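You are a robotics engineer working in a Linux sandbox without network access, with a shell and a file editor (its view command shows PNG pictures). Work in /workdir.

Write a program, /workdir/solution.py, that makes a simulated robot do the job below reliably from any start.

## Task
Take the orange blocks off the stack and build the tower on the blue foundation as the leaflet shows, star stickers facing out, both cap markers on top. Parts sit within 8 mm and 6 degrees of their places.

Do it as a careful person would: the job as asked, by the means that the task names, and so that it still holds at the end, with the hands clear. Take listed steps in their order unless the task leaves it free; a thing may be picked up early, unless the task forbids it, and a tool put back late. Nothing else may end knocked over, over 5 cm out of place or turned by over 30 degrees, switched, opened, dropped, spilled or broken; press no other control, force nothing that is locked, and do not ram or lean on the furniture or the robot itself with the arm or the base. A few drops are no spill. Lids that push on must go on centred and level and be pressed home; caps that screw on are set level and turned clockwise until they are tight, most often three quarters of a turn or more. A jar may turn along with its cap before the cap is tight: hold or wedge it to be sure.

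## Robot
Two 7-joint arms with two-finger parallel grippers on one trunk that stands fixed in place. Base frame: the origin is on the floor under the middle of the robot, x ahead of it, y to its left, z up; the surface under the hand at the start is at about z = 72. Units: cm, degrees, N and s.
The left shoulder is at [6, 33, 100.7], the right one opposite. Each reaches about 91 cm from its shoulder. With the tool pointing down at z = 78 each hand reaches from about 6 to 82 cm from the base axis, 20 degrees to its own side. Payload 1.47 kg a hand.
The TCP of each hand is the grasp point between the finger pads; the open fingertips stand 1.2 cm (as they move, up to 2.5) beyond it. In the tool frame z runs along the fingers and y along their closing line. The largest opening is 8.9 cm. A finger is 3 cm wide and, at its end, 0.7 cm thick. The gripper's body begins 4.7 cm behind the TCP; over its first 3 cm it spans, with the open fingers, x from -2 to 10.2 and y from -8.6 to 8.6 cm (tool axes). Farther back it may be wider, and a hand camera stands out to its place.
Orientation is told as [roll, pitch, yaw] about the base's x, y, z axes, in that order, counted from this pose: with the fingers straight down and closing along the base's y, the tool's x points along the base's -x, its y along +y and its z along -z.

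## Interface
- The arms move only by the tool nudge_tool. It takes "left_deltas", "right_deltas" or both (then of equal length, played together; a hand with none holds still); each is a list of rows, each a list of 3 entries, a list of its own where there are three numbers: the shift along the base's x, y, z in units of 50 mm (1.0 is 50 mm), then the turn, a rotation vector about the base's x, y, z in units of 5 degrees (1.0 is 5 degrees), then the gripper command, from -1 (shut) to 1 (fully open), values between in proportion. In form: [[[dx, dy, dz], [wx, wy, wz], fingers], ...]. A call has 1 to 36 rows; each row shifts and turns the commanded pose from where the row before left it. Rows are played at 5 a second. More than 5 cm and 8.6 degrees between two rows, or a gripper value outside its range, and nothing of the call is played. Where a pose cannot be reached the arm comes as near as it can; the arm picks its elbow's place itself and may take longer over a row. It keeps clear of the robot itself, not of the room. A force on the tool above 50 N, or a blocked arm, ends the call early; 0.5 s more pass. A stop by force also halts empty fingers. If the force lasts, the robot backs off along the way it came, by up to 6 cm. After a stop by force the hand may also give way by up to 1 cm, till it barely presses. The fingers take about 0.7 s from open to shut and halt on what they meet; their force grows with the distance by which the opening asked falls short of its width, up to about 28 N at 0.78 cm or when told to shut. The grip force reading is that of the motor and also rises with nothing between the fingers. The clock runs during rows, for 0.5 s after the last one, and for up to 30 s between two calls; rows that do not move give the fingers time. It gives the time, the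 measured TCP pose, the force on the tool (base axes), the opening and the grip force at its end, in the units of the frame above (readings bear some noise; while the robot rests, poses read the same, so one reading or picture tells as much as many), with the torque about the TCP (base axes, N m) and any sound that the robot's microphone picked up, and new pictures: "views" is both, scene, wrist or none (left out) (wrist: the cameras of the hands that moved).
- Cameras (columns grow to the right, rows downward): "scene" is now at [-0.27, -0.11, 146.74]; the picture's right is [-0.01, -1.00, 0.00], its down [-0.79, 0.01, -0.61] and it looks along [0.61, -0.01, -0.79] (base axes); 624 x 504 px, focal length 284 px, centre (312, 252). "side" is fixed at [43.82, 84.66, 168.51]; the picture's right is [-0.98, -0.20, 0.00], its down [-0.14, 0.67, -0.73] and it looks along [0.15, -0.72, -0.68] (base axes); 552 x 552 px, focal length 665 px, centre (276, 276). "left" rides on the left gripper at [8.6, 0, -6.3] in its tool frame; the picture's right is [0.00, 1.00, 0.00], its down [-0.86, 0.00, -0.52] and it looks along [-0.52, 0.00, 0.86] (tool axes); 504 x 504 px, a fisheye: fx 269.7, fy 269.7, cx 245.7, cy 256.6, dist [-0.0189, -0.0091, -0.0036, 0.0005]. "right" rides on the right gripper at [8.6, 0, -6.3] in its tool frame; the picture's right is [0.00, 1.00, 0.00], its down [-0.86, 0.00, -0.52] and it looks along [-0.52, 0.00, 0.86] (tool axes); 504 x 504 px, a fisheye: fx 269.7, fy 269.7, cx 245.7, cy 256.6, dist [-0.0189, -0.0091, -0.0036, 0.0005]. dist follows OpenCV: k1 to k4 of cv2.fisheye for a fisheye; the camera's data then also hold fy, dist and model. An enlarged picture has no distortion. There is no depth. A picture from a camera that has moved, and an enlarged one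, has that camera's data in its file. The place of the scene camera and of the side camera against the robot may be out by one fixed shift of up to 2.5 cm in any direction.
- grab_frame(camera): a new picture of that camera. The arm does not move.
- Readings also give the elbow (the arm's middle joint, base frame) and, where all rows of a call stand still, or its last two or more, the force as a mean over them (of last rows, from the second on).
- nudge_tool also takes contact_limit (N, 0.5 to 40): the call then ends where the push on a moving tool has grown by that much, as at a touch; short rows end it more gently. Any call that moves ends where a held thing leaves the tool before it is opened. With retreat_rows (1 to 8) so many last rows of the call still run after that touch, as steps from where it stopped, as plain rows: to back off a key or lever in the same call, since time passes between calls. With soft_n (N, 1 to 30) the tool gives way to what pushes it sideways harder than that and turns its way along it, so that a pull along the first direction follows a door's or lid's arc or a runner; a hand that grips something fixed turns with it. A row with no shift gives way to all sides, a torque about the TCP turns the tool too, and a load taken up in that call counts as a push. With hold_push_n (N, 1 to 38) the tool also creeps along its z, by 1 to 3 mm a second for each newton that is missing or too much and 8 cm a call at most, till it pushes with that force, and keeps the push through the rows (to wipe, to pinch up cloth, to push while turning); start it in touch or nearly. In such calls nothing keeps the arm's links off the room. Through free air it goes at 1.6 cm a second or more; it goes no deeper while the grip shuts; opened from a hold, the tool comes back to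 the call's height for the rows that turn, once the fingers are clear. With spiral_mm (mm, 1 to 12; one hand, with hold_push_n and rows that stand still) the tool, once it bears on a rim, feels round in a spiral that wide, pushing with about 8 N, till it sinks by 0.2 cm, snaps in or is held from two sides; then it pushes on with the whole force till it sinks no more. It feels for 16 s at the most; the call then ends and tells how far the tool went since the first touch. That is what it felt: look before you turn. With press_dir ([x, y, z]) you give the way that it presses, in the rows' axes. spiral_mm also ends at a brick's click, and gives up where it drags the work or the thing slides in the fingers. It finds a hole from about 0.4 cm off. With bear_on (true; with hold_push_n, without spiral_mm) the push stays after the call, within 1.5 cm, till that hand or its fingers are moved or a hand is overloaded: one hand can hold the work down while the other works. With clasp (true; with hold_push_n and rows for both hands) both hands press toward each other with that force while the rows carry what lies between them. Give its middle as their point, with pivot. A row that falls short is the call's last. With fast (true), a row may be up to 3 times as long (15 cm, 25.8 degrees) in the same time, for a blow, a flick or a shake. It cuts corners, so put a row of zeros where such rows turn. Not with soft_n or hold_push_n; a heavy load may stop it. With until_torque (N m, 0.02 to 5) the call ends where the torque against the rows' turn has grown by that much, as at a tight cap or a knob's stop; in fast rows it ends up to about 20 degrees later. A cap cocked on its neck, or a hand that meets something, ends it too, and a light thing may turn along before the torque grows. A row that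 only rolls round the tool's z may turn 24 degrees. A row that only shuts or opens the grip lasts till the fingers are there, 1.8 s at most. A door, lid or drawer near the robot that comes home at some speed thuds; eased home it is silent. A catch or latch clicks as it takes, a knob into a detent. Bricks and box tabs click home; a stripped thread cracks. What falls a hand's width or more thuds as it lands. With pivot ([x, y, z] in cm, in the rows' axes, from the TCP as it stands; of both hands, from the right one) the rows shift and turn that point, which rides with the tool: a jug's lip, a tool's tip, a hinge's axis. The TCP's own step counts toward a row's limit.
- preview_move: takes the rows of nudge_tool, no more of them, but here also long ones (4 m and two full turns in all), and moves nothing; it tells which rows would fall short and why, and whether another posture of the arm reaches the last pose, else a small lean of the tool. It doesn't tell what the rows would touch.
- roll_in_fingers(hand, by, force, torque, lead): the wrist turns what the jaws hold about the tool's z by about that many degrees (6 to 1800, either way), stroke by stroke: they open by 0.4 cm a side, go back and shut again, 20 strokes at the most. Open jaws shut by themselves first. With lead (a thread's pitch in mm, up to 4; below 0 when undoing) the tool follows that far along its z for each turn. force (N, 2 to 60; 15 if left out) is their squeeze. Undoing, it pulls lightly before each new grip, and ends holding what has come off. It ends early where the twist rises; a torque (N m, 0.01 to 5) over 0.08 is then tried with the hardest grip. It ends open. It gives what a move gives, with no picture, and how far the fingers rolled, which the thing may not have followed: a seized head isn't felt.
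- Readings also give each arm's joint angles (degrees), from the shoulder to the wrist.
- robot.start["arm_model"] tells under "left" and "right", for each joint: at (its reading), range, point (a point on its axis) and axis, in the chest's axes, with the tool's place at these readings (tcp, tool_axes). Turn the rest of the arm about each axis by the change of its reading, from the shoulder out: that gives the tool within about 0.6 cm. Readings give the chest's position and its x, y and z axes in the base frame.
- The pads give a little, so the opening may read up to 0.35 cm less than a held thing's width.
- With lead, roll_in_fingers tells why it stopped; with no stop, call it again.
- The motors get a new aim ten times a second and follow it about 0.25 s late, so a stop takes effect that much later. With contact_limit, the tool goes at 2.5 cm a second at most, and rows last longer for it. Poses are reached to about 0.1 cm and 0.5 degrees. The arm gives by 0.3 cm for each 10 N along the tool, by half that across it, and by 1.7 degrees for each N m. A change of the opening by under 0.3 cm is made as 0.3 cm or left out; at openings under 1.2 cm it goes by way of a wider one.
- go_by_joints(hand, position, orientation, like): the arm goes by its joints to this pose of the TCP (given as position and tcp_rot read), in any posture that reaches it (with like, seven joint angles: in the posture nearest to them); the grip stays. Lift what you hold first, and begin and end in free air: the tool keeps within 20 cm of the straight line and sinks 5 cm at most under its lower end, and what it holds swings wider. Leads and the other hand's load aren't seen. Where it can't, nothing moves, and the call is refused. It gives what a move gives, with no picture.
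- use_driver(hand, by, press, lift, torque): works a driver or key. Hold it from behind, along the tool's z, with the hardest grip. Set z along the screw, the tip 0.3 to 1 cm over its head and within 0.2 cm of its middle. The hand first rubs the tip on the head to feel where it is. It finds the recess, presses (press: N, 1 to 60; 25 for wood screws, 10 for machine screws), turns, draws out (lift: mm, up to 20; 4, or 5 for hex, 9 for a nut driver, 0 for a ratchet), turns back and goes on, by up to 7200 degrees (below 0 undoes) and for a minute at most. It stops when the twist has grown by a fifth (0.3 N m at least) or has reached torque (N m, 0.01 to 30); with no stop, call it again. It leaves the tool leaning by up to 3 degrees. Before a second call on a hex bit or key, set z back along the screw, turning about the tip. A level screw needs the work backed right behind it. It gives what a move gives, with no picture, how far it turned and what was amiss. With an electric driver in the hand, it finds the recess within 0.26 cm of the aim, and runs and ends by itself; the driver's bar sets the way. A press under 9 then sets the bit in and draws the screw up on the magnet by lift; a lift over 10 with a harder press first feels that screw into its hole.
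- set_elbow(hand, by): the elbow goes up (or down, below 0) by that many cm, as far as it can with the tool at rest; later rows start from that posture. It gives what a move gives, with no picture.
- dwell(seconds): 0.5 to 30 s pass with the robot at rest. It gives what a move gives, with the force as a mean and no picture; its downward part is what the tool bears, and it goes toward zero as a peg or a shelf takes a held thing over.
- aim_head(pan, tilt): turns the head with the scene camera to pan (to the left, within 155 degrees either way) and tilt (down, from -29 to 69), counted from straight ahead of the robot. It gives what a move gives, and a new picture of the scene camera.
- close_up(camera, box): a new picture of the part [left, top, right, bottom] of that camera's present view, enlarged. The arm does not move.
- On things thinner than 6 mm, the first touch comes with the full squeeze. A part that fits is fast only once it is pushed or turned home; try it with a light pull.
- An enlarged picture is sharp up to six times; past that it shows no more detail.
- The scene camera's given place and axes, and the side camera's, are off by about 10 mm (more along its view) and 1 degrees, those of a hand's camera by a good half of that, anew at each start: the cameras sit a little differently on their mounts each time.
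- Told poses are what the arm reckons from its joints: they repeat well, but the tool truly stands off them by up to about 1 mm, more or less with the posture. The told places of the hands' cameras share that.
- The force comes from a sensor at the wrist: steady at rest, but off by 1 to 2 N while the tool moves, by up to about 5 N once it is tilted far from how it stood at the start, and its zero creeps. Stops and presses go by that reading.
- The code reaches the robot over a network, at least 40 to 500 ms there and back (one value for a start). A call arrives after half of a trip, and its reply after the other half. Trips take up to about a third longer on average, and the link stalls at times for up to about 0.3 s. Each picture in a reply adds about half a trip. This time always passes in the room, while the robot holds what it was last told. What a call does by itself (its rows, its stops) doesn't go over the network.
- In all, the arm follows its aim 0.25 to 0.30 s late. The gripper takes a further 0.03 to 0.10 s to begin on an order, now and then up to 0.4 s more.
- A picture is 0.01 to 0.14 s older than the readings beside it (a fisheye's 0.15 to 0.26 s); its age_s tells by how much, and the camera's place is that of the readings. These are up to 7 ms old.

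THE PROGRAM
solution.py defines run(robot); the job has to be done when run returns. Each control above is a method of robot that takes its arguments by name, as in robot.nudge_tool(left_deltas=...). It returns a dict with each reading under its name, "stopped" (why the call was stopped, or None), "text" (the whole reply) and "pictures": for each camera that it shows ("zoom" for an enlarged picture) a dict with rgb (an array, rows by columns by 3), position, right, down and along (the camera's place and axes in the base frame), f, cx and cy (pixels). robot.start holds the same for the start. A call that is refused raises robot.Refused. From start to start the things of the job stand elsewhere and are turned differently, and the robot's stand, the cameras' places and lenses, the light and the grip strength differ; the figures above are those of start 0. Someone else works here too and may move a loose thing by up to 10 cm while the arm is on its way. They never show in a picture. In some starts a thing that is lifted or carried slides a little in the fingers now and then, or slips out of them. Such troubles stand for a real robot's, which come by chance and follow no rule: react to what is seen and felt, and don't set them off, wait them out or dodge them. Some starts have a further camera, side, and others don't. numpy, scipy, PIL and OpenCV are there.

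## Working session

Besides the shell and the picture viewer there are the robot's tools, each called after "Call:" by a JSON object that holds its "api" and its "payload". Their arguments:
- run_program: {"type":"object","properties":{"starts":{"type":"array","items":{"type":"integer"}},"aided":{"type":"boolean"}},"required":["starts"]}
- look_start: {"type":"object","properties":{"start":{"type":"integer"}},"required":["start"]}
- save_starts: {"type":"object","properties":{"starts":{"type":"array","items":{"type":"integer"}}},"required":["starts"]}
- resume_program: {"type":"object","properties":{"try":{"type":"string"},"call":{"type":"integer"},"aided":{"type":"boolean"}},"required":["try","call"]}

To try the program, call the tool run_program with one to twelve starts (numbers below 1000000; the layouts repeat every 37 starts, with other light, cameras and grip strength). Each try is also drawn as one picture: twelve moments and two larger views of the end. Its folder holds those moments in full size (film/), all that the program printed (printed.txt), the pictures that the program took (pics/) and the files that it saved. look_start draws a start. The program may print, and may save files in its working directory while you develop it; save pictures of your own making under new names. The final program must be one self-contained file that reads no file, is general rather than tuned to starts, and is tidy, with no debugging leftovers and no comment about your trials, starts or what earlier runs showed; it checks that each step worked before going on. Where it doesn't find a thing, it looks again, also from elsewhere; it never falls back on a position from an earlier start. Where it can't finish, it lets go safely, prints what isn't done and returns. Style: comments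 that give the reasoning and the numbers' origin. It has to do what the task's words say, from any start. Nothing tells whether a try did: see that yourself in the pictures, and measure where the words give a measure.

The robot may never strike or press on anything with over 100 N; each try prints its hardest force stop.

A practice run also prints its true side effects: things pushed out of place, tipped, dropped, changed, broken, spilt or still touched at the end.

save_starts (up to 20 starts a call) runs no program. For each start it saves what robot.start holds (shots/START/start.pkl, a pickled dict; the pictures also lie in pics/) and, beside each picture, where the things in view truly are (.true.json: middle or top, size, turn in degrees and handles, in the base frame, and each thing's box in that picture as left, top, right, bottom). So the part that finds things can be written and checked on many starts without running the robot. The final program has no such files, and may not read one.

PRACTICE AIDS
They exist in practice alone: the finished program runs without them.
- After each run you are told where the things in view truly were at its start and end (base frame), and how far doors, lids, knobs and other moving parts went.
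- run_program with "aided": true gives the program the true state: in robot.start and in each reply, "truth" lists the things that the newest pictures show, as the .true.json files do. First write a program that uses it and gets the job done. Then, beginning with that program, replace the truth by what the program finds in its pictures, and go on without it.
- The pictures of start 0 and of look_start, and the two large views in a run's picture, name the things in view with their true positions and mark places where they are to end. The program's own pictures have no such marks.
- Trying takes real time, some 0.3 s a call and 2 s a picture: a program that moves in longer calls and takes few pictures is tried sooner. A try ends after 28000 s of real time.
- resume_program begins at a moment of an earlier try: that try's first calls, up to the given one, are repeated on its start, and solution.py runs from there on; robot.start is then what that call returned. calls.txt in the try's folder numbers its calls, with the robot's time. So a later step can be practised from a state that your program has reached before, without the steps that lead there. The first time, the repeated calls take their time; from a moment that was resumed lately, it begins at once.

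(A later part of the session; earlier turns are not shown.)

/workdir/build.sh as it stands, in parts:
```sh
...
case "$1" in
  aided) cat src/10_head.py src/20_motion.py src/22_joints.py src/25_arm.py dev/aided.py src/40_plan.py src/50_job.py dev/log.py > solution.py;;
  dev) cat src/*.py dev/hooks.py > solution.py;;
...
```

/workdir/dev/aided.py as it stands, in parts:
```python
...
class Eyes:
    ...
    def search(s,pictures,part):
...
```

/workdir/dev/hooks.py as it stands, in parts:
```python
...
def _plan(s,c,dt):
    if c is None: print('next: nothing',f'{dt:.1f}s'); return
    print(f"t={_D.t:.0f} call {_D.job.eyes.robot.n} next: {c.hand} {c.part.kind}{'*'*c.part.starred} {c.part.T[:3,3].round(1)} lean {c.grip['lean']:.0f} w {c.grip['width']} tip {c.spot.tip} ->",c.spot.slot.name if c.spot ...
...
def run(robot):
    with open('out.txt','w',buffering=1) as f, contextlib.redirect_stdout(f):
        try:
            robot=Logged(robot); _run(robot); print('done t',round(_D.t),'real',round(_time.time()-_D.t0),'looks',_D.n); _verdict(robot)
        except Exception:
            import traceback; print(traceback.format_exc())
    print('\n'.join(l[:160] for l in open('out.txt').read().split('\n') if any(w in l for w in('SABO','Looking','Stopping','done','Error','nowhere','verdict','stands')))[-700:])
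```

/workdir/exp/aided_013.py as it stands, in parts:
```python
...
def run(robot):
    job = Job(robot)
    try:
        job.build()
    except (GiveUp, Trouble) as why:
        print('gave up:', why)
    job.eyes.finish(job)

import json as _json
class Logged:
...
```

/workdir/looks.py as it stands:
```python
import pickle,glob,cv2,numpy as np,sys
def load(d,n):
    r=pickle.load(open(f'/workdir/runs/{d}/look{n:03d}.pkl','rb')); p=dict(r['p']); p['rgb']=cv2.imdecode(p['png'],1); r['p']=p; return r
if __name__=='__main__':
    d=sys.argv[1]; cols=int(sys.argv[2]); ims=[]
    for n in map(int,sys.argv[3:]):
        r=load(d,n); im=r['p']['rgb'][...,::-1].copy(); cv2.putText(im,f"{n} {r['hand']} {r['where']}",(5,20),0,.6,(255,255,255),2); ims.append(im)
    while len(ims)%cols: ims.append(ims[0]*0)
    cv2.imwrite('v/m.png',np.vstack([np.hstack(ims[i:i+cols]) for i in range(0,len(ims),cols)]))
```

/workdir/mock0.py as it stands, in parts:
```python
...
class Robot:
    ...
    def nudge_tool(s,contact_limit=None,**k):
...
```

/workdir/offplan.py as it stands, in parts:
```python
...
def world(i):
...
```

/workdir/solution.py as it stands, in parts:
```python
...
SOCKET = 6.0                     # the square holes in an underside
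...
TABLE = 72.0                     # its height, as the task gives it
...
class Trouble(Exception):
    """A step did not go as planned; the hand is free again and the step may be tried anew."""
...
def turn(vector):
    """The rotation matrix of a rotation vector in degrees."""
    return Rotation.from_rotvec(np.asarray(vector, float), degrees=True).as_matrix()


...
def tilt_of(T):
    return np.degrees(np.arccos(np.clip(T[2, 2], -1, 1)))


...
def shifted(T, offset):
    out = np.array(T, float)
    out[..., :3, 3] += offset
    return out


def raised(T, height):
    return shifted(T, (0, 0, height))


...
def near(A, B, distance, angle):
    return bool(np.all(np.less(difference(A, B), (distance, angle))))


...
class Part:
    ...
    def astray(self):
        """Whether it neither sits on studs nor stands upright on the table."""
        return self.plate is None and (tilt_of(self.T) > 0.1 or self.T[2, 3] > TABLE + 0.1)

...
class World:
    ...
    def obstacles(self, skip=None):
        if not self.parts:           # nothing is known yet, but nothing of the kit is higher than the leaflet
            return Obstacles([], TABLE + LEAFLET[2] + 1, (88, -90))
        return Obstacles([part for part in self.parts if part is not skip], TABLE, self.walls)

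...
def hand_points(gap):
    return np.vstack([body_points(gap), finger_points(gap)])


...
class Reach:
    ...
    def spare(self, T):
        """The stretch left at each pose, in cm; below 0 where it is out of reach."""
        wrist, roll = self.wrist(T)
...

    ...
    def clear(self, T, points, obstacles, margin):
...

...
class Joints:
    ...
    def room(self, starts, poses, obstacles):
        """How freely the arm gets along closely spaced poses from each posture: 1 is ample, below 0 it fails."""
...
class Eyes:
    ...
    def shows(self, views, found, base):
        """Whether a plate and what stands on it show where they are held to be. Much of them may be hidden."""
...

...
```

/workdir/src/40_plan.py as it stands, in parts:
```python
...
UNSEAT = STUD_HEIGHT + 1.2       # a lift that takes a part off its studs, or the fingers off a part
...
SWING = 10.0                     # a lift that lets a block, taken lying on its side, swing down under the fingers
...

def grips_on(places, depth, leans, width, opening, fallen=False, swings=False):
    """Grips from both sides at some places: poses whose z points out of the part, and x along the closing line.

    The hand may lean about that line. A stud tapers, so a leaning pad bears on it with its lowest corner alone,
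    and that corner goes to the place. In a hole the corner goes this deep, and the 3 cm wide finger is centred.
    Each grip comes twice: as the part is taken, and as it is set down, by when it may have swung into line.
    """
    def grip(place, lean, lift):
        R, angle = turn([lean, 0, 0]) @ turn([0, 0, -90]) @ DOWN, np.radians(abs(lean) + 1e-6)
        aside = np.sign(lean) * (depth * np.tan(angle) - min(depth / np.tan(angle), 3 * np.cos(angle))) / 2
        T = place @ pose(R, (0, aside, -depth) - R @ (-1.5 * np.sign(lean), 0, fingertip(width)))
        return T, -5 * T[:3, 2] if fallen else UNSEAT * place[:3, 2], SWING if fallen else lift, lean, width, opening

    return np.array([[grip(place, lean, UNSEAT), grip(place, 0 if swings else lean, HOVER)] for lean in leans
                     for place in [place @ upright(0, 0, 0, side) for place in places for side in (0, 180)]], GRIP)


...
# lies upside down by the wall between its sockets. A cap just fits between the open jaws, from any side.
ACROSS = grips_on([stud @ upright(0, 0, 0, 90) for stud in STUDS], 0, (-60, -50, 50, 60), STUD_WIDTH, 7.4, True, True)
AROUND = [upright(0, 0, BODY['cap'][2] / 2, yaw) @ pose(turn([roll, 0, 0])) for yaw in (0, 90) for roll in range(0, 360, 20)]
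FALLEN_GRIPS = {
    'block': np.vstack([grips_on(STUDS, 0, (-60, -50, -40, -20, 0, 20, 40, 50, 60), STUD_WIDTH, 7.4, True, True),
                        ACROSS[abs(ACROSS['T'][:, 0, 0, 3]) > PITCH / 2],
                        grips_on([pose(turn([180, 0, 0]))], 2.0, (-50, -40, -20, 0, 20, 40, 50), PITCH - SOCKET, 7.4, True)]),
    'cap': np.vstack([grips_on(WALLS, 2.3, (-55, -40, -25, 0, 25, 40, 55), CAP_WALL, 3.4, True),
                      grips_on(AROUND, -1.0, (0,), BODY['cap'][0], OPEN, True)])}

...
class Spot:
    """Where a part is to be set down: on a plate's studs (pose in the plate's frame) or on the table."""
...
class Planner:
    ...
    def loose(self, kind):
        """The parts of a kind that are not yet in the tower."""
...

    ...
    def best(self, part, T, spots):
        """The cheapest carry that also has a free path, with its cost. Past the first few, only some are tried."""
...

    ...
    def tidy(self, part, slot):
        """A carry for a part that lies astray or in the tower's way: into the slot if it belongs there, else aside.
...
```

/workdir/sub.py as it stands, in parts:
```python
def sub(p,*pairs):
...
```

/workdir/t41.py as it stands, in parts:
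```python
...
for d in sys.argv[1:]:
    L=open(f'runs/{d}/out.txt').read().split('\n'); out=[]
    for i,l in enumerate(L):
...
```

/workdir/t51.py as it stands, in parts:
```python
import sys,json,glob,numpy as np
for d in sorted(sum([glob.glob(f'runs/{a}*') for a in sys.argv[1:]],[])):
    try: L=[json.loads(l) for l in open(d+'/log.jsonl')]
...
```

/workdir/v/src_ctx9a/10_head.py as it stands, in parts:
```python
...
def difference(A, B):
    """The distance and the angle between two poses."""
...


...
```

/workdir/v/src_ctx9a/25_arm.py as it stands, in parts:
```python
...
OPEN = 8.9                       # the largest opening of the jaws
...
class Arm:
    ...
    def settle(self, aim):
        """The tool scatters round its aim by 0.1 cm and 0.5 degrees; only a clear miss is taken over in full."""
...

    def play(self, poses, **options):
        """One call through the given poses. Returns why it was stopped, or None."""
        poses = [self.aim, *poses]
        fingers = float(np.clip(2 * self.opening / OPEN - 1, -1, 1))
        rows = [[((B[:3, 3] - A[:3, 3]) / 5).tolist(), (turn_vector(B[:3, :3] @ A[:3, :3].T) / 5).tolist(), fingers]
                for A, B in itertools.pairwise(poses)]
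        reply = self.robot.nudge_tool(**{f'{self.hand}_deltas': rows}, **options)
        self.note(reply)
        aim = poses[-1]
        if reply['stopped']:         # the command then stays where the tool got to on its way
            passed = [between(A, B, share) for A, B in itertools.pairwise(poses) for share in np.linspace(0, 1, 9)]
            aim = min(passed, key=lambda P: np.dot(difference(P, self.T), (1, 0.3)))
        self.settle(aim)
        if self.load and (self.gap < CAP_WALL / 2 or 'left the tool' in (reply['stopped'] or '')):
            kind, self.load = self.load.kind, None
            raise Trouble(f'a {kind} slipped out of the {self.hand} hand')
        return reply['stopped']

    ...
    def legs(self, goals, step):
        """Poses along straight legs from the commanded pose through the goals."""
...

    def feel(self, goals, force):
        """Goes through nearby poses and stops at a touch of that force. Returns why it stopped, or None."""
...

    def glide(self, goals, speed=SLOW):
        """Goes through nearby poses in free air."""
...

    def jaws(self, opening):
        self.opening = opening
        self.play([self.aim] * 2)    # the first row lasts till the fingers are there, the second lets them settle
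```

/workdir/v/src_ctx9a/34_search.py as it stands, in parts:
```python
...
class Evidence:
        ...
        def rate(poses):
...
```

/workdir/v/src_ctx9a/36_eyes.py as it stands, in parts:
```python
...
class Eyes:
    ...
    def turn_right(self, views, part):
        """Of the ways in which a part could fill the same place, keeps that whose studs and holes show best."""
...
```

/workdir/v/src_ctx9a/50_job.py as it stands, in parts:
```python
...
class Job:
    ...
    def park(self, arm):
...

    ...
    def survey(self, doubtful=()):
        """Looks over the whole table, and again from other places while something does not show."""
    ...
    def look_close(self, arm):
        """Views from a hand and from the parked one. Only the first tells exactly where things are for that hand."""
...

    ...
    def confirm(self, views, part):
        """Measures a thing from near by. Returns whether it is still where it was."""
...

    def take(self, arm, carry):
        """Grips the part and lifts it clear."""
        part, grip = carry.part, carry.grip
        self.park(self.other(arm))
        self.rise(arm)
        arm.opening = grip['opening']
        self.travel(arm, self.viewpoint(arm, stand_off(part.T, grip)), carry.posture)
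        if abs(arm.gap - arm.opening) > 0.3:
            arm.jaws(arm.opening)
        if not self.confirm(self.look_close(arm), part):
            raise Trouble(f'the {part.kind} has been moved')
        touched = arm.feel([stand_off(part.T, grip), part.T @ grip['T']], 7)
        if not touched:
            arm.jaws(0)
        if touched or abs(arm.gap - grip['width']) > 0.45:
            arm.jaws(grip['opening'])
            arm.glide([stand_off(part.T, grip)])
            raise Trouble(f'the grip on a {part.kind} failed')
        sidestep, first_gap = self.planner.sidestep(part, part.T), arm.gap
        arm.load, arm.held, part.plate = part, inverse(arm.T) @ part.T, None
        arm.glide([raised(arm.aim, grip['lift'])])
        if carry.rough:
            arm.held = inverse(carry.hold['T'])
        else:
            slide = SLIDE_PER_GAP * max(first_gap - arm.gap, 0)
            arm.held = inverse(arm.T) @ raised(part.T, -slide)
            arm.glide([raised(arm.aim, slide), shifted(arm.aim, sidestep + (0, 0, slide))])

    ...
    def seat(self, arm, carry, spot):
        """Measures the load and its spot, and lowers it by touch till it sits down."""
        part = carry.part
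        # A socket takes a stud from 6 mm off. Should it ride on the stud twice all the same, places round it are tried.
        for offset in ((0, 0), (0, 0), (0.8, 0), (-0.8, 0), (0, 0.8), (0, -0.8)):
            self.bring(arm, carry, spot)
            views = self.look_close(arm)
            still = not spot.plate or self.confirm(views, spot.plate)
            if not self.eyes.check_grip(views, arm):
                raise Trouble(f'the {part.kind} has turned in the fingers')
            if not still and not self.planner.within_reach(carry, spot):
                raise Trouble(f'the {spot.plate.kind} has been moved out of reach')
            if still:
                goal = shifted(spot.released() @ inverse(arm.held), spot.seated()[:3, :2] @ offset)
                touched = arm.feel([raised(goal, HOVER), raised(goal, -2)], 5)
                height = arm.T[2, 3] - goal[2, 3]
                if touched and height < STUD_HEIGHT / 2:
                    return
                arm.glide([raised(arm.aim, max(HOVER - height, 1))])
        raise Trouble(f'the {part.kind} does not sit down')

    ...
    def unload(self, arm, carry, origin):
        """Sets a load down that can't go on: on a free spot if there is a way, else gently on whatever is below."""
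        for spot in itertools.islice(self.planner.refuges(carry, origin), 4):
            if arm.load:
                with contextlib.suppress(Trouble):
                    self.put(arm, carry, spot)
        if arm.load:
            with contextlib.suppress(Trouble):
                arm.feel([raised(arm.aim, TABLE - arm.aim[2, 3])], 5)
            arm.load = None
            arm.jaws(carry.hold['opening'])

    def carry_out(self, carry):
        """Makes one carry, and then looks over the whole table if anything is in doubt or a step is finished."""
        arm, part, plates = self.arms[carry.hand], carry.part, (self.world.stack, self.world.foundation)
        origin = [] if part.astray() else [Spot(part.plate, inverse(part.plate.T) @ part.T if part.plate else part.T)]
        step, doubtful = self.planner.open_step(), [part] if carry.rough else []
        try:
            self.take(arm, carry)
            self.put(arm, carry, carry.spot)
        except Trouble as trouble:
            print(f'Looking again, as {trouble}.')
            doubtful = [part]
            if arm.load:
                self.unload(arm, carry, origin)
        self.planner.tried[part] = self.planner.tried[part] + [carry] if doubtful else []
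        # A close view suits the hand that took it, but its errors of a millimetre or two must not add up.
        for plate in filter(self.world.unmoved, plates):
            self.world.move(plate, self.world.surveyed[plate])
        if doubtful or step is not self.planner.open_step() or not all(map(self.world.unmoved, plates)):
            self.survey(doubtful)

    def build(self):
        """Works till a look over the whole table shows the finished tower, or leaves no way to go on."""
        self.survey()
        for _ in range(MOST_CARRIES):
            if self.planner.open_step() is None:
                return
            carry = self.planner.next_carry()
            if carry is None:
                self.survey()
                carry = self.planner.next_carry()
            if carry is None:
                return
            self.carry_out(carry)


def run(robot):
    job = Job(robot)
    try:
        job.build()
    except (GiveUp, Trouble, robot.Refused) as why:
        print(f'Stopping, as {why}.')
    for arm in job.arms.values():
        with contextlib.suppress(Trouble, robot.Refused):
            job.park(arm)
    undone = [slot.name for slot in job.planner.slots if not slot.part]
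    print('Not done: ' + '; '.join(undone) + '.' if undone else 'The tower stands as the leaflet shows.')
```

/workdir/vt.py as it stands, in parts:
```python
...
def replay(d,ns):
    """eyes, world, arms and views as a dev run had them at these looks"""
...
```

```bash
cd /workdir && export OMP_NUM_THREADS=1 && cat > t53.py <<'E'
"""close views of fallen parts: does turn_right change the attitude?"""
from vt import *
import re
for d in sorted(sum([glob.glob(f'runs/{a}*') for a in sys.argv[1:]],[])):
    lines=open(d+'/out.txt').read().split('\n'); d=d[5:]; k=0
    for a,b in zip(lines,lines[1:]):
        m=re.match(r'\s+\[(\d+)\] confirm (\w+) (\w+).*tilt (\d+)/(\d+)',b)
        if m and 'next:' in a and int(m[4])>40 and k<3:
            k+=1; n=int(m[1]); E,w,views=replay(d,(n-1,n)); pos=np.array(re.search(r'\[(.*?)\]',a)[1].split(),float)
            p=min([q for q in w.parts if q.kind==m[2]],key=lambda q:np.linalg.norm(q.T[:3,3]-pos))
            E.confirm(views,p); T=p.T; ch=E.choose; log=[]
            def choose(v,base,poses,rate):
                def r(*x): s=rate(*x); log.append(round(s)); return s
                return ch(v,base,poses,r)
            E.choose=choose; E.turn_right(views,p)
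            print(d,n,m[2],m[3],m[4],m[5],'change',np.round(difference(T,p.T)),log,flush=True)
E
(python3 t53.py 018 > /tmp/a.txt 2>&1 & python3 t53.py 019 02 > /tmp/b.txt 2>&1; wait); cat /tmp/a.txt /tmp/b.txt
```

```text
018_start100 24 block ok 88 88 change [0. 0.] [336, 307, 320, 229]
018_start101 102 block ok 82 81 change [0. 0.] [295, 293, 220, 227, 200, 273, 257, 232]
018_start101 160 cap ok 92 90 change [ 7. 90.] [285, 279, 271, 258, 275, 290]
018_start105 36 block ok 91 90 change [0. 0.] [183, 161, 172, 146]
018_start108 36 block ok 179 1 change [ 10. 180.] [318, 305, 362, 291]
018_start108 48 block ok 179 1 change [ 10. 180.] [315, 270, 355, 342]
018_start108 60 block ok 179 1 change [ 10. 180.] [339, 316, 382, 285]
018_start109 24 block ok 89 90 change [0. 0.] [346, 242, 271, 274]
018_start109 164 cap ok 178 180 change [0. 0.] [379, 321, 350, 314, 274, 302]
018_start109 296 cap ok 178 180 change [0. 0.] [361, 292, 348, 327, 268, 274]
018_start99 86 block ok 91 90 change [0. 0.] [346, 265, 287, 231]
019_start110 86 block ok 89 90 change [0. 0.] [343, 312, 328, 301]
019_start111 136 cap ok 92 90 change [  9. 180.] [332, 279, 377, 291, 266, 284]
019_start111 168 cap ok 91 90 change [  9. 180.] [352, 300, 388, 323, 259, 245]
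019_start111 190 cap ok 91 90 change [  9. 180.] [344, 294, 372, 321, 221, 219]
019_start112 58 block ok 90 90 change [0. 0.] [359, 344, 319, 265]
019_start112 70 block ok 109 109 change [0. 0.] [378, 262, 345, 315]
019_start113 102 block ok 137 137 change [0. 0.] [344, 158, 191, 255, 249, 221, 231, 179]
019_start113 114 block ok 110 109 change [0. 0.] [345, 172, 166, 256, 240, 236, 278, 178]
019_start117 102 block ok 91 90 change [0. 0.] [367, 195, 227, 231, 164, 194, 328, 227]
019_start118 48 block ok 90 90 change [0. 0.] [382, 379, 307, 318]
019_start120 36 block ok 66 66 change [0. 0.] [359, 255, 302, 294]
021_start402 24 block ok 48 47 change [0. 0.] [353, 312, 275, 284]
```

```bash
cd /workdir && export OMP_NUM_THREADS=1 && cp -r src v/src_ctx9b && python3 - <<'E'
from sub import sub
sub('src/40_plan.py',
("def grips_on(places, depth, leans, width, opening, fallen=False, swings=False):","def grips_on(places, depth, leans, width, opening, back=0, swings=False):"),
("""    Each grip comes twice: as the part is taken, and as it is set down, by when it may have swung into line.
""","""    Each grip comes twice: as the part is taken, and as it is set down, by when it may have swung into line.
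    The fingers leave an upright part straight up, and a fallen one by going this far back along themselves.
"""),
("        return T, -5 * T[:3, 2] if fallen else UNSEAT * place[:3, 2], SWING if fallen else lift, lean, width, opening",
 "        return T, -back * T[:3, 2] if back else UNSEAT * place[:3, 2], SWING if back else lift, lean, width, opening"),
("STUD_WIDTH, 7.4, True, True)\nAROUND","STUD_WIDTH, 7.4, 5, True)\nAROUND"),
("STUD_WIDTH, 7.4, True, True),","STUD_WIDTH, 7.4, 5, True),"),
("PITCH - SOCKET, 7.4, True)]),","PITCH - SOCKET, 7.4, 5)]),"),
("CAP_WALL, 3.4, True),","CAP_WALL, 3.4, 5),"),
("BODY['cap'][0], OPEN, True)])}","BODY['cap'][0], OPEN, 8)])}"))
sub('src/50_job.py',
('''    def take(self, arm, carry):
        """Grips the part and lifts it clear."""
        part, grip = carry.part, carry.grip
''','''    def approach(self, arm, carry):
        """Brings the open hand near the part and measures it. Returns whether it lies the way up that was planned for."""
        part, grip = carry.part, carry.grip
'''),
('''        if not self.confirm(self.look_close(arm), part):
            raise Trouble(f'the {part.kind} has been moved')
        touched''','''        views = self.look_close(arm)
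        if not self.confirm(views, part):
            raise Trouble(f'the {part.kind} has been moved')
        measured = part.T
        if carry.rough:              # only from so near can a cap's mouth be told surely from its socket
            self.eyes.turn_right(views, part)
            self.world.settle(part)
        return near(measured, part.T, 1.5, 8)

    def take(self, arm, carry):
        """Grips the part and lifts it clear."""
        part, grip = carry.part, carry.grip
        touched'''),
('''        if arm.load:
            with contextlib.suppress(Trouble):
                arm.feel([raised(arm.aim, TABLE - arm.aim[2, 3])], 5)
            arm.load = None
            arm.jaws(carry.hold['opening'])
''','''        arm.set_down()
'''),
('''        try:
            self.take(arm, carry)
''','''        try:
            if not self.approach(arm, carry):
                return
            self.take(arm, carry)
'''),
('''    except (GiveUp, Trouble, robot.Refused) as why:
        print(f'Stopping, as {why}.')
    for arm in job.arms.values():
        with contextlib.suppress(Trouble, robot.Refused):
            job.park(arm)
    undone = [slot.name for slot in job.planner.slots if not slot.part]
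    print('Not done: ' + '; '.join(undone) + '.' if undone else 'The tower stands as the leaflet shows.')
''','''    except (GiveUp, Trouble) as why:
        print(f'Stopping, as {why}.')
    finally:
        job.stand_down()
'''),
('''            self.carry_out(carry)

''','''            self.carry_out(carry)

    def stand_down(self):
        """Empties both hands, takes them clear of the work, and tells how far the job got."""
        for arm in self.arms.values():
            with contextlib.suppress(Trouble):
                arm.set_down()
                self.park(arm)
        undone = [slot.name for slot in self.planner.slots if not slot.part]
        print('Not done: ' + '; '.join(undone) + '.' if undone else 'The tower stands as the leaflet shows.')

'''))
sub('src/25_arm.py',
('''        reply = self.robot.nudge_tool(**{f'{self.hand}_deltas': rows}, **options)
''','''        try:
            reply = self.robot.nudge_tool(**{f'{self.hand}_deltas': rows}, **options)
        except self.robot.Refused as why:
            raise Trouble(f'the {self.hand} arm refused a move: {why}') from why
'''),
('''the second lets them settle
''','''the second lets them settle

    def set_down(self):
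        """Lowers the load, if there is one, till it bears on whatever is below, and opens the jaws a little."""
        if self.load:
            with contextlib.suppress(Trouble):
                self.feel([raised(self.aim, TABLE - self.aim[2, 3])], 5)
            self.load = None
            self.jaws(min(self.gap + 2.5, OPEN))
'''))
E
cat > dev/captest.py <<'E'

# ---- cap test: drops caps tilted, and recovers them
def _build(s):
    s.survey(); P=s.planner; W=s.world
    rng=np.random.default_rng(int(abs(W.foundation.T[0,3])*1000))
    for k in range(4):
        caps=[p for p in P.loose('cap') if not p.astray()]
        if not caps: break
        cap=caps[k%len(caps)]; c=P.best(cap,cap.T,[Spot(None,cap.T)])[1]
        if c is None: continue
        arm=s.arms[c.hand]
        try:
            s.approach(arm,c); s.take(arm,c); arm.glide([raised(arm.aim,6)],2)
            for _ in range(30):
                a=rng.uniform(0,2*np.pi); T=arm.aim.copy(); T[:3,:3]=turn(np.array([np.cos(a),np.sin(a),0])*rng.uniform(45,65))@T[:3,:3]; T[2,3]+=rng.uniform(-2,6)
                L=np.array(arm.legs([T],3))
                if (arm.reach.spare(L)>1).all() and arm.reach.clear(L,hand_points(3),W.obstacles(cap),1.5).all() and arm.reach.joints.room(arm.angles[None],L,W.obstacles(cap))[0]>.3:
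                    arm.glide([T],3); break
            arm.load=None; arm.jaws(6); arm.glide([shifted(arm.aim,-5*arm.aim[:3,2])],2)
        except Trouble as e: print('test trouble',e); arm.set_down()
        s.survey([cap]); t0=round(tilt_of(cap.T)); n=0
        while n<6 and cap in W.parts and cap.astray():
            c=P.tidy(cap,P.slots[0]); _plan(P,c,0); n+=1
            if c is None: break
            s.carry_out(c)
        print('SABO tilt',t0,'carries',n,'LOST' if cap not in W.parts else 'STUCK' if cap.astray() else 'ok')
Job.build=_build
E
cat src/*.py dev/hooks.py dev/captest.py > solution.py; sed -i "s/'Looking','Stopping'/'Looking','Stopping'/" dev/hooks.py; python3 -c "import ast;ast.parse(open('solution.py').read())"; cat mock0.py | head -50
```

```text
"""kinematic flow test of src/ with fake eyes"""
import pickle,sys,io,glob,types,contextlib as cl
for f in sorted(glob.glob('/workdir/src/*.py')): exec(compile(open(f).read(),f,'exec'))
src=open('/workdir/offplan.py').read(); exec(src[src.index('from truth'):src.index('def tag')])
class Refused(Exception): pass
class Robot:
    Refused=Refused
    def __init__(s,i):
        s.start=pickle.load(open(f'/workdir/shots/{i}/start.pkl','rb')); s.r=dict(s.start); s.t=0; s.i=i; s.width=5.3; s.J={h:Joints(s.start,h) for h in HANDS}; s.calls=0; s.looks=0
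        s.q={h:np.array(s.start[h+'_joint angles'],float) for h in HANDS}; s.aim={h:s.J[h].forward(s.q[h])[0] for h in HANDS}
    def out(s,h):
        s.calls+=1
        T=s.J[h].forward(s.q[h])[0]; s.r[h+'_position']=T[:3,3]; s.r[h+'_tcp_rot']=Rotation.from_matrix(T[:3,:3]@DOWN).as_euler('xyz',degrees=True); s.r[h+'_joint angles']=s.q[h]; s.r['stopped']=None; return s.r
    def go_by_joints(s,hand,position,orientation,like):
        s.t+=abs(s.q[hand]-like).max()/50+1; s.q[hand]=np.array(like); s.aim[hand]=s.J[hand].forward(s.q[hand])[0]; return s.out(hand)
    def nudge_tool(s,contact_limit=None,**k):
        for key,rows in k.items():
            h=key.split('_')[0]; assert 1<=len(rows)<=36; J=s.J[h]; stop=contact_limit==5
            for d,w,g in rows[:-2] if stop else rows:
                assert np.linalg.norm(d)<=1 and np.linalg.norm(w)*5<=8.6,(d,w)
                for _ in range(2):
                    A=s.aim[h]; s.aim[h]=pose(turn(2.5*np.array(w))@A[:3,:3],A[:3,3]+2.5*np.array(d))
                    for _ in range(2): s.q[h]=np.clip(J.toward(s.q[h][None],s.aim[h])[0],*J.range.T)
            s.t+=len(rows)*.2+.6; s.r[h+'_finger_gap']=max(4.45*(g+1),s.width if g==-1 else 0)
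        r=s.out(h); r['stopped']='touch' if stop else None; return r
class Eyes:
    calibrated=False
    def __init__(s,robot,w,arms): s.robot,s.w=robot,w
    def look(s,arm): s.robot.looks+=1; return types.SimpleNamespace(slack=1)
    def discover(s,p): vars(s.w).update(vars(world(s.robot.i))); s.calibrated=True; return []
    def confirm(s,views,part):
        if part.kind in GRIPS: s.robot.width=0.8 if part.kind=='cap' else 5.3
        return True
    def check_grip(s,*a): return True
    def review(s,*a): return []
if __name__=='__main__':
  for i in [int(a) for a in sys.argv[1:]] or range(37):
    o=io.StringIO(); R=Robot(i)
    with cl.redirect_stdout(o): run(R)
    print(i,o.getvalue().split('\n')[:-1],'t',round(R.t),'calls',R.calls,'looks',R.looks,flush=True)
```

```bash
cd /workdir && export OMP_NUM_THREADS=1; python3 mock0.py 2 7
```

```text
2 ['The tower stands as the leaflet shows.'] t 574 calls 217 looks 132
7 ['The tower stands as the leaflet shows.'] t 576 calls 216 looks 132
```

Call:
{"api": "run_program", "payload": {"starts": [407,409,410,411,413,415,416,418], "aided": true}}

```text
start 407: the program ran to its end; ended at 519 s after 241 calls; force stops 0; side effects: none; picture: runs/022_start407/film.png
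truly, at the start (base frame, cm): foundation plate middle [69.6, -9.7, 74.8], turned 11.0 degrees; practice block middle [55.4, 24.9, 91.5], turned -85.0 degrees; practice block middle [76.0, 26.7, 91.5], turned -85.0 degrees; practice block middle [54.6, 35.2, 91.5], turned -85.0 degrees; practice block middle [75.1, 36.9, 91.5], turned -85.0 degrees; practice block middle [55.4, 24.9, 81.3], turned -85.0 degrees; practice block middle [76.0, 26.7, 81.3], turned -85.0 degrees; practice block middle [54.6, 35.2, 81.3], turned -85.0 degrees; practice block middle [75.1, 36.9, 81.3], turned -85.0 degrees; starred practice block middle [56.3, 14.6, 81.3], turned -85.0 degrees; starred practice block middle [76.9, 16.4, 81.3], turned -85.0 degrees; cap marker middle [60.4, -49.8, 76.7], turned 119.0 degrees; cap marker middle [59.3, -34.5, 76.7], turned 44.0 degrees
truly, at the end (base frame, cm): foundation plate middle [69.6, -9.7, 74.8], turned 11.0 degrees; practice block middle [55.4, 24.9, 91.5], turned -85.0 degrees; practice block middle [76.0, 26.7, 91.5], turned -85.0 degrees; practice block middle [54.6, 35.2, 91.5], turned -85.0 degrees; practice block middle [75.1, 36.9, 91.5], turned -85.0 degrees; practice block middle [55.4, 24.9, 81.3], turned -85.0 degrees; practice block middle [76.0, 26.7, 81.3], turned -85.0 degrees; practice block middle [54.6, 35.2, 81.3], turned -85.0 degrees; practice block middle [75.1, 36.9, 81.3], turned -85.0 degrees; starred practice block middle [56.3, 14.6, 81.3], turned -85.0 degrees; starred practice block middle [76.9, 16.4, 81.3], turned -85.0 degrees; cap marker middle [71.9, -49.7, 76.3], turned 110.0 degrees; cap marker middle [65.1, -30.6, 76.7], turned -36.0 degrees
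SABO tilt 90 carries 2 ok
SABO tilt 0 carries 0 ok
SABO tilt 0 carries 0 ok
SABO tilt 90 carries 2 STUCK
Not done: step 2, block 1; step 2, block 2; step 2, block 3; step 2, block 4; step 3, block 1; step 3, block 2; step 4, block 1; step 4, block 2; step 5, back s
done t 519 real 789 looks 84
verdict [34.58, 35.44, 36.74, 37.56, 39.77, 41.93, 29.51, 31.66, 37.8, 30.49, 39.03, 41.89] [False, False]

start 409: the program ran to its end; ended at 865 s after 348 calls; force stops 0; side effects: tower cap0 on the floor; tower cap0 was dropped, not set down; tower cap1 was dropped, not set down; picture: runs/022_start409/film.png
truly, at the start (base frame, cm): foundation plate middle [56.0, -22.1, 74.8], turned -11.0 degrees; practice block middle [44.0, 25.3, 91.5], turned -98.0 degrees; practice block middle [64.5, 22.6, 91.5], turned -98.0 degrees; practice block middle [45.4, 35.5, 91.5], turned -98.0 degrees; practice block middle [65.9, 32.8, 91.5], turned -98.0 degrees; practice block middle [44.0, 25.3, 81.3], turned -98.0 degrees; practice block middle [64.5, 22.6, 81.3], turned -98.0 degrees; practice block middle [45.4, 35.5, 81.3], turned -98.0 degrees; practice block middle [65.9, 32.8, 81.3], turned -98.0 degrees; starred practice block middle [42.6, 15.1, 81.3], turned -98.0 degrees; starred practice block middle [63.1, 12.3, 81.3], turned -98.0 degrees; cap marker middle [40.7, -53.7, 76.7], turned 11.0 degrees; cap marker middle [46.8, -65.4, 76.7], turned -79.0 degrees
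truly, at the end (base frame, cm): foundation plate middle [56.0, -22.1, 74.8], turned -11.0 degrees; practice block middle [44.0, 25.3, 91.5], turned -98.0 degrees; practice block middle [64.5, 22.6, 91.5], turned -98.0 degrees; practice block middle [45.4, 35.5, 91.5], turned -98.0 degrees; practice block middle [65.9, 32.8, 91.5], turned -98.0 degrees; practice block middle [44.0, 25.3, 81.3], turned -98.0 degrees; practice block middle [64.5, 22.6, 81.3], turned -98.0 degrees; practice block middle [45.4, 35.5, 81.3], turned -98.0 degrees; practice block middle [65.9, 32.8, 81.3], turned -98.0 degrees; starred practice block middle [42.6, 15.1, 81.3], turned -98.0 degrees; starred practice block middle [63.1, 12.3, 81.3], turned -98.0 degrees; cap marker middle [-57.0, -35.4, 4.3], turned 48.0 degrees; cap marker middle [59.7, -50.7, 76.7], turned -135.0 degrees
SABO tilt 0 carries 0 ok
SABO tilt 137 carries 1 STUCK
SABO tilt 90 carries 1 ok
SABO tilt 89 carries 1 ok
Not done: step 2, block 1; step 2, block 2; step 2, block 3; step 2, block 4; step 3, block 1; step 3, block 2; step 4, block 1; step 4, block 2; step 5, back s
done t 864 real 1443 looks 132
verdict [44.56, 45.77, 45.81, 48.11, 40.48, 41.69, 50.5, 51.72, 36.29, 45.17, 48.88, 40.47] [False, False]

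start 410: the program ran to its end; ended at 413 s after 173 calls; force stops 0; side effects: tower cap0 is still touched; picture: runs/022_start410/film.png
truly, at the start (base frame, cm): foundation plate middle [60.5, -8.0, 74.8], turned 160.0 degrees; practice block middle [50.3, 33.3, 91.5], turned -83.0 degrees; practice block middle [70.8, 35.7, 91.5], turned -83.0 degrees; practice block middle [49.0, 43.5, 91.5], turned -83.0 degrees; practice block middle [69.5, 46.0, 91.5], turned -83.0 degrees; practice block middle [50.3, 33.3, 81.3], turned -83.0 degrees; practice block middle [70.8, 35.7, 81.3], turned -83.0 degrees; practice block middle [49.0, 43.5, 81.3], turned -83.0 degrees; practice block middle [69.5, 46.0, 81.3], turned -83.0 degrees; starred practice block middle [51.5, 23.0, 81.3], turned -83.0 degrees; starred practice block middle [72.0, 25.5, 81.3], turned -83.0 degrees; cap marker middle [34.0, -40.6, 76.7], turned 170.0 degrees; cap marker middle [50.6, -52.4, 76.7], turned -69.0 degrees
truly, at the end (base frame, cm): foundation plate middle [60.5, -8.0, 74.8], turned 160.0 degrees; practice block middle [50.3, 33.3, 91.5], turned -83.0 degrees; practice block middle [70.8, 35.7, 91.5], turned -83.0 degrees; practice block middle [49.0, 43.5, 91.5], turned -83.0 degrees; practice block middle [69.5, 46.0, 91.5], turned -83.0 degrees; practice block middle [50.3, 33.3, 81.3], turned -83.0 degrees; practice block middle [70.8, 35.7, 81.3], turned -83.0 degrees; practice block middle [49.0, 43.5, 81.3], turned -83.0 degrees; practice block middle [69.5, 46.0, 81.3], turned -83.0 degrees; starred practice block middle [51.5, 23.0, 81.3], turned -83.0 degrees; starred practice block middle [72.0, 25.5, 81.3], turned -83.0 degrees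; cap marker middle [20.2, -42.0, 76.1], turned 0.0 degrees; cap marker middle [24.3, -54.3, 76.3], turned -118.0 degrees
SABO tilt 109 carries 2 STUCK
SABO tilt 90 carries 1 ok
SABO tilt 90 carries 1 STUCK
Not done: step 2, block 1; step 2, block 2; step 2, block 3; step 2, block 4; step 3, block 1; step 3, block 2; step 4, block 1; step 4, block 2; step 5, back s
done t 412 real 672 looks 60
verdict [36.27, 39.9, 45.61, 49.17, 33.02, 42.4, 42.63, 52.12, 34.91, 41.89, 64.83, 61.66] [False, False]

start 411: the program ran to its end; ended at 823 s after 326 calls; force stops 0; side effects: tower cap0 on the floor; tower cap1 was dropped, not set down; tower cap0 was dropped, not set down; picture: runs/022_start411/film.png
truly, at the start (base frame, cm): foundation plate middle [56.1, -22.3, 74.8], turned -162.0 degrees; practice block middle [54.9, 25.6, 91.5], turned -105.0 degrees; practice block middle [74.8, 20.1, 91.5], turned -105.0 degrees; practice block middle [57.6, 35.5, 91.5], turned -105.0 degrees; practice block middle [77.5, 30.1, 91.5], turned -105.0 degrees; practice block middle [54.9, 25.6, 81.3], turned -105.0 degrees; practice block middle [74.8, 20.1, 81.3], turned -105.0 degrees; practice block middle [57.6, 35.5, 81.3], turned -105.0 degrees; practice block middle [77.5, 30.1, 81.3], turned -105.0 degrees; starred practice block middle [52.2, 15.6, 81.3], turned -105.0 degrees; starred practice block middle [72.1, 10.2, 81.3], turned -105.0 degrees; cap marker middle [43.5, -49.3, 76.7], turned 111.0 degrees; cap marker middle [74.7, -49.0, 76.7], turned 173.0 degrees
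truly, at the end (base frame, cm): foundation plate middle [56.1, -22.3, 74.8], turned -162.0 degrees; practice block middle [54.9, 25.6, 91.5], turned -105.0 degrees; practice block middle [74.8, 20.1, 91.5], turned -105.0 degrees; practice block middle [57.6, 35.5, 91.5], turned -105.0 degrees; practice block middle [77.5, 30.1, 91.5], turned -105.0 degrees; practice block middle [54.9, 25.6, 81.3], turned -105.0 degrees; practice block middle [74.8, 20.1, 81.3], turned -105.0 degrees; practice block middle [57.6, 35.5, 81.3], turned -105.0 degrees; practice block middle [77.5, 30.1, 81.3], turned -105.0 degrees; starred practice block middle [52.2, 15.6, 81.3], turned -105.0 degrees; starred practice block middle [72.1, 10.4, 81.3], turned -106.0 degrees; cap marker middle [13.4, -32.1, 4.3], turned 127.0 degrees; cap marker middle [44.2, 4.7, 76.7], turned 77.0 degrees
SABO tilt 90 carries 1 ok
SABO tilt 78 carries 1 ok
A cap is nowhere to be seen.
SABO tilt 63 carries 0 LOST
A cap is nowhere to be seen.
SABO tilt 49 carries 0 LOST
Not done: step 2, block 1; step 2, block 2; step 2, block 3; step 2, block 4; step 3, block 1; step 3, block 2; step 4, block 1; step 4, block 2; step 5, back s
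done t 822 real 1309 looks 122
verdict [37.84, 43.08, 49.63, 54.38, 44.72, 56.42, 35.89, 47.3, 45.16, 38.74, 48.84, 41.47] [False, False]

start 413: the program ran to its end; ended at 674 s after 277 calls; force stops 0; side effects: tower cap1 was dropped, not set down; tower cap0 was dropped, not set down; picture: runs/022_start413/film.png
truly, at the start (base frame, cm): foundation plate middle [64.3, -8.7, 74.8], turned -171.0 degrees; practice block middle [55.9, 33.2, 91.5], turned -101.0 degrees; practice block middle [76.1, 29.4, 91.5], turned -101.0 degrees; practice block middle [57.8, 43.4, 91.5], turned -101.0 degrees; practice block middle [78.1, 39.5, 91.5], turned -101.0 degrees; practice block middle [55.9, 33.2, 81.3], turned -101.0 degrees; practice block middle [76.1, 29.4, 81.3], turned -101.0 degrees; practice block middle [57.8, 43.4, 81.3], turned -101.0 degrees; practice block middle [78.1, 39.5, 81.3], turned -101.0 degrees; starred practice block middle [54.0, 23.1, 81.3], turned -101.0 degrees; starred practice block middle [74.2, 19.3, 81.3], turned -101.0 degrees; cap marker middle [34.2, -39.7, 76.7], turned 54.0 degrees; cap marker middle [53.3, -51.0, 76.7], turned 138.0 degrees
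truly, at the end (base frame, cm): foundation plate middle [64.3, -8.7, 74.8], turned -171.0 degrees; practice block middle [55.9, 33.2, 91.5], turned -101.0 degrees; practice block middle [76.1, 29.4, 91.5], turned -101.0 degrees; practice block middle [57.8, 43.4, 91.5], turned -101.0 degrees; practice block middle [78.1, 39.5, 91.5], turned -101.0 degrees; practice block middle [55.9, 33.2, 81.3], turned -101.0 degrees; practice block middle [76.1, 29.4, 81.3], turned -101.0 degrees; practice block middle [57.8, 43.4, 81.3], turned -101.0 degrees; practice block middle [78.1, 39.5, 81.3], turned -101.0 degrees; starred practice block middle [54.0, 23.1, 81.3], turned -101.0 degrees; starred practice block middle [74.2, 19.3, 81.3], turned -101.0 degrees; cap marker middle [64.6, -29.7, 76.7], turned 136.0 degrees; cap marker middle [48.6, -28.5, 76.7], turned -82.0 degrees
SABO tilt 90 carries 1 ok
SABO tilt 92 carries 2 ok
SABO tilt 89 carries 1 ok
SABO tilt 0 carries 0 ok
Not done: step 2, block 1; step 2, block 2; step 2, block 3; step 2, block 4; step 3, block 1; step 3, block 2; step 4, block 1; step 4, block 2; step 5, back s
done t 673 real 1057 looks 96
verdict [35.85, 37.89, 42.41, 44.84, 41.58, 48.61, 31.5, 38.51, 39.95, 32.52, 37.94, 42.49] [False, False]

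start 415: the program ran to its end; ended at 672 s after 292 calls; force stops 0; side effects: none; picture: runs/022_start415/film.png
truly, at the start (base frame, cm): foundation plate middle [65.9, -24.0, 74.8], turned 5.0 degrees; practice block middle [45.6, 13.1, 91.5], turned -97.0 degrees; practice block middle [66.0, 10.4, 91.5], turned -97.0 degrees; practice block middle [46.9, 23.3, 91.5], turned -97.0 degrees; practice block middle [67.3, 20.7, 91.5], turned -97.0 degrees; practice block middle [45.6, 13.1, 81.3], turned -97.0 degrees; practice block middle [66.0, 10.4, 81.3], turned -97.0 degrees; practice block middle [46.9, 23.3, 81.3], turned -97.0 degrees; practice block middle [67.3, 20.7, 81.3], turned -97.0 degrees; starred practice block middle [44.3, 2.8, 81.3], turned -97.0 degrees; starred practice block middle [64.7, 0.2, 81.3], turned -97.0 degrees; cap marker middle [33.4, -48.2, 76.7], turned -24.0 degrees; cap marker middle [51.3, -52.2, 76.7], turned 134.0 degrees
truly, at the end (base frame, cm): foundation plate middle [65.9, -24.0, 74.8], turned 5.0 degrees; practice block middle [45.6, 13.1, 91.5], turned -97.0 degrees; practice block middle [66.0, 10.4, 91.5], turned -97.0 degrees; practice block middle [46.9, 23.3, 91.5], turned -97.0 degrees; practice block middle [67.3, 20.7, 91.5], turned -97.0 degrees; practice block middle [45.6, 13.1, 81.3], turned -97.0 degrees; practice block middle [66.0, 10.4, 81.3], turned -97.0 degrees; practice block middle [46.9, 23.3, 81.3], turned -97.0 degrees; practice block middle [67.3, 20.7, 81.3], turned -97.0 degrees; starred practice block middle [44.3, 2.8, 81.3], turned -97.0 degrees; starred practice block middle [64.7, 0.2, 81.3], turned -97.0 degrees; cap marker middle [62.6, -70.9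, 76.7], turned 166.0 degrees; cap marker middle [47.3, -51.8, 76.3], turned -13.0 degrees
Looking again, as the left arm cannot change its posture.
Looking again, as the left arm cannot change its posture.
Looking again, as the left arm cannot change its posture.
SABO tilt 90 carries 4 ok
SABO tilt 0 carries 0 ok
SABO tilt 90 carries 2 STUCK
SABO tilt 0 carries 0 ok
Not done: step 2, block 1; step 2, block 2; step 2, block 3; step 2, block 4; step 3, block 1; step 3, block 2; step 4, block 1; step 4, block 2; step 5, back s
done t 671 real 1125 looks 102
verdict [36.42, 34.32, 35.24, 38.76, 40.06, 41.63, 29.99, 32.05, 35.79, 27.97, 47.7, 48.79] [False, False]

start 416: the program ran to its end; ended at 493 s after 219 calls; force stops 0; side effects: tower cap1 on the floor; picture: runs/022_start416/film.png
truly, at the start (base frame, cm): foundation plate middle [42.8, -10.0, 74.8], turned 96.0 degrees; practice block middle [42.5, 38.3, 91.5], turned -85.0 degrees; practice block middle [63.1, 40.3, 91.5], turned -85.0 degrees; practice block middle [41.6, 48.6, 91.5], turned -85.0 degrees; practice block middle [62.1, 50.5, 91.5], turned -85.0 degrees; practice block middle [42.5, 38.3, 81.3], turned -85.0 degrees; practice block middle [63.1, 40.3, 81.3], turned -85.0 degrees; practice block middle [41.6, 48.6, 81.3], turned -85.0 degrees; practice block middle [62.1, 50.5, 81.3], turned -85.0 degrees; starred practice block middle [43.5, 28.1, 81.3], turned -85.0 degrees; starred practice block middle [64.1, 30.0, 81.3], turned -85.0 degrees; cap marker middle [63.8, -16.6, 76.7], turned 110.0 degrees; cap marker middle [42.1, -46.8, 76.7], turned 109.0 degrees; leaflet middle [84.3, -47.0, 85.3], turned -85.0 degrees
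truly, at the end (base frame, cm): foundation plate middle [42.8, -10.0, 74.8], turned 96.0 degrees; practice block middle [42.5, 38.3, 91.5], turned -85.0 degrees; practice block middle [63.1, 40.3, 91.5], turned -85.0 degrees; practice block middle [41.6, 48.6, 91.5], turned -85.0 degrees; practice block middle [62.1, 50.5, 91.5], turned -85.0 degrees; practice block middle [42.5, 38.3, 81.3], turned -85.0 degrees; practice block middle [63.1, 40.3, 81.3], turned -85.0 degrees; practice block middle [41.6, 48.6, 81.3], turned -85.0 degrees; practice block middle [62.1, 50.5, 81.3], turned -85.0 degrees; starred practice block middle [43.5, 28.1, 81.3], turned -85.0 degrees; starred practice block middle [64.1, 30.0, 81.3], turned -85.0 degrees; cap marker middle [83.0, -20.3, 76.3], turned 105.0 degrees; cap marker middle [3.2, -49.6, 4.3], turned 167.0 degrees
SABO tilt 0 carries 0 ok
SABO tilt 89 carries 2 STUCK
SABO tilt 0 carries 0 ok
A cap is nowhere to be seen.
SABO tilt 60 carries 0 LOST
Not done: step 2, block 1; step 2, block 2; step 2, block 3; step 2, block 4; step 3, block 1; step 3, block 2; step 4, block 1; step 4, block 2; step 5, back s
done t 493 real 814 looks 80
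verdict [32.96, 43.18, 53.43, 63.69, 37.77, 58.37, 39.04, 59.2, 43.0, 44.1, 51.76, 56.42] [False, False]

start 418: the program ran to its end; ended at 471 s after 191 calls; force stops 0; side effects: tower cap0 on the floor; picture: runs/022_start418/film.png
truly, at the start (base frame, cm): foundation plate middle [56.4, -12.1, 74.8], turned 21.0 degrees; practice block middle [48.2, 31.9, 91.5], turned -79.0 degrees; practice block middle [68.5, 35.9, 91.5], turned -79.0 degrees; practice block middle [46.2, 42.0, 91.5], turned -79.0 degrees; practice block middle [66.5, 46.0, 91.5], turned -79.0 degrees; practice block middle [48.2, 31.9, 81.3], turned -79.0 degrees; practice block middle [68.5, 35.9, 81.3], turned -79.0 degrees; practice block middle [46.2, 42.0, 81.3], turned -79.0 degrees; practice block middle [66.5, 46.0, 81.3], turned -79.0 degrees; starred practice block middle [50.2, 21.8, 81.3], turned -79.0 degrees; starred practice block middle [70.5, 25.8, 81.3], turned -79.0 degrees; cap marker middle [41.1, -43.8, 76.7], turned 176.0 degrees; cap marker middle [60.9, -50.7, 76.7], turned -101.0 degrees
truly, at the end (base frame, cm): foundation plate middle [56.4, -12.1, 74.8], turned 21.0 degrees; practice block middle [48.2, 31.9, 91.5], turned -79.0 degrees; practice block middle [68.5, 35.9, 91.5], turned -79.0 degrees; practice block middle [46.2, 42.0, 91.5], turned -79.0 degrees; practice block middle [66.5, 46.0, 91.5], turned -79.0 degrees; practice block middle [48.2, 31.9, 81.3], turned -79.0 degrees; practice block middle [68.5, 35.9, 81.3], turned -79.0 degrees; practice block middle [46.2, 42.0, 81.3], turned -79.0 degrees; practice block middle [66.5, 46.0, 81.3], turned -79.0 degrees; starred practice block middle [50.2, 21.8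, 81.3], turned -79.0 degrees; starred practice block middle [70.5, 25.8, 81.3], turned -79.0 degrees; cap marker middle [-2.0, -33.8, 4.3], turned 75.0 degrees; cap marker middle [65.7, -26.6, 77.6], turned 113.0 degrees
SABO tilt 117 carries 1 STUCK
SABO tilt 89 carries 1 ok
SABO tilt 90 carries 1 STUCK
Not done: step 2, block 1; step 2, block 2; step 2, block 3; step 2, block 4; step 3, block 1; step 3, block 2; step 4, block 1; step 4, block 2; step 5, back s
done t 470 real 753 looks 68
verdict [42.53, 44.12, 45.97, 49.93, 49.12, 52.5, 38.93, 43.01, 44.51, 35.83, 34.78, 40.36] [False, False]
```

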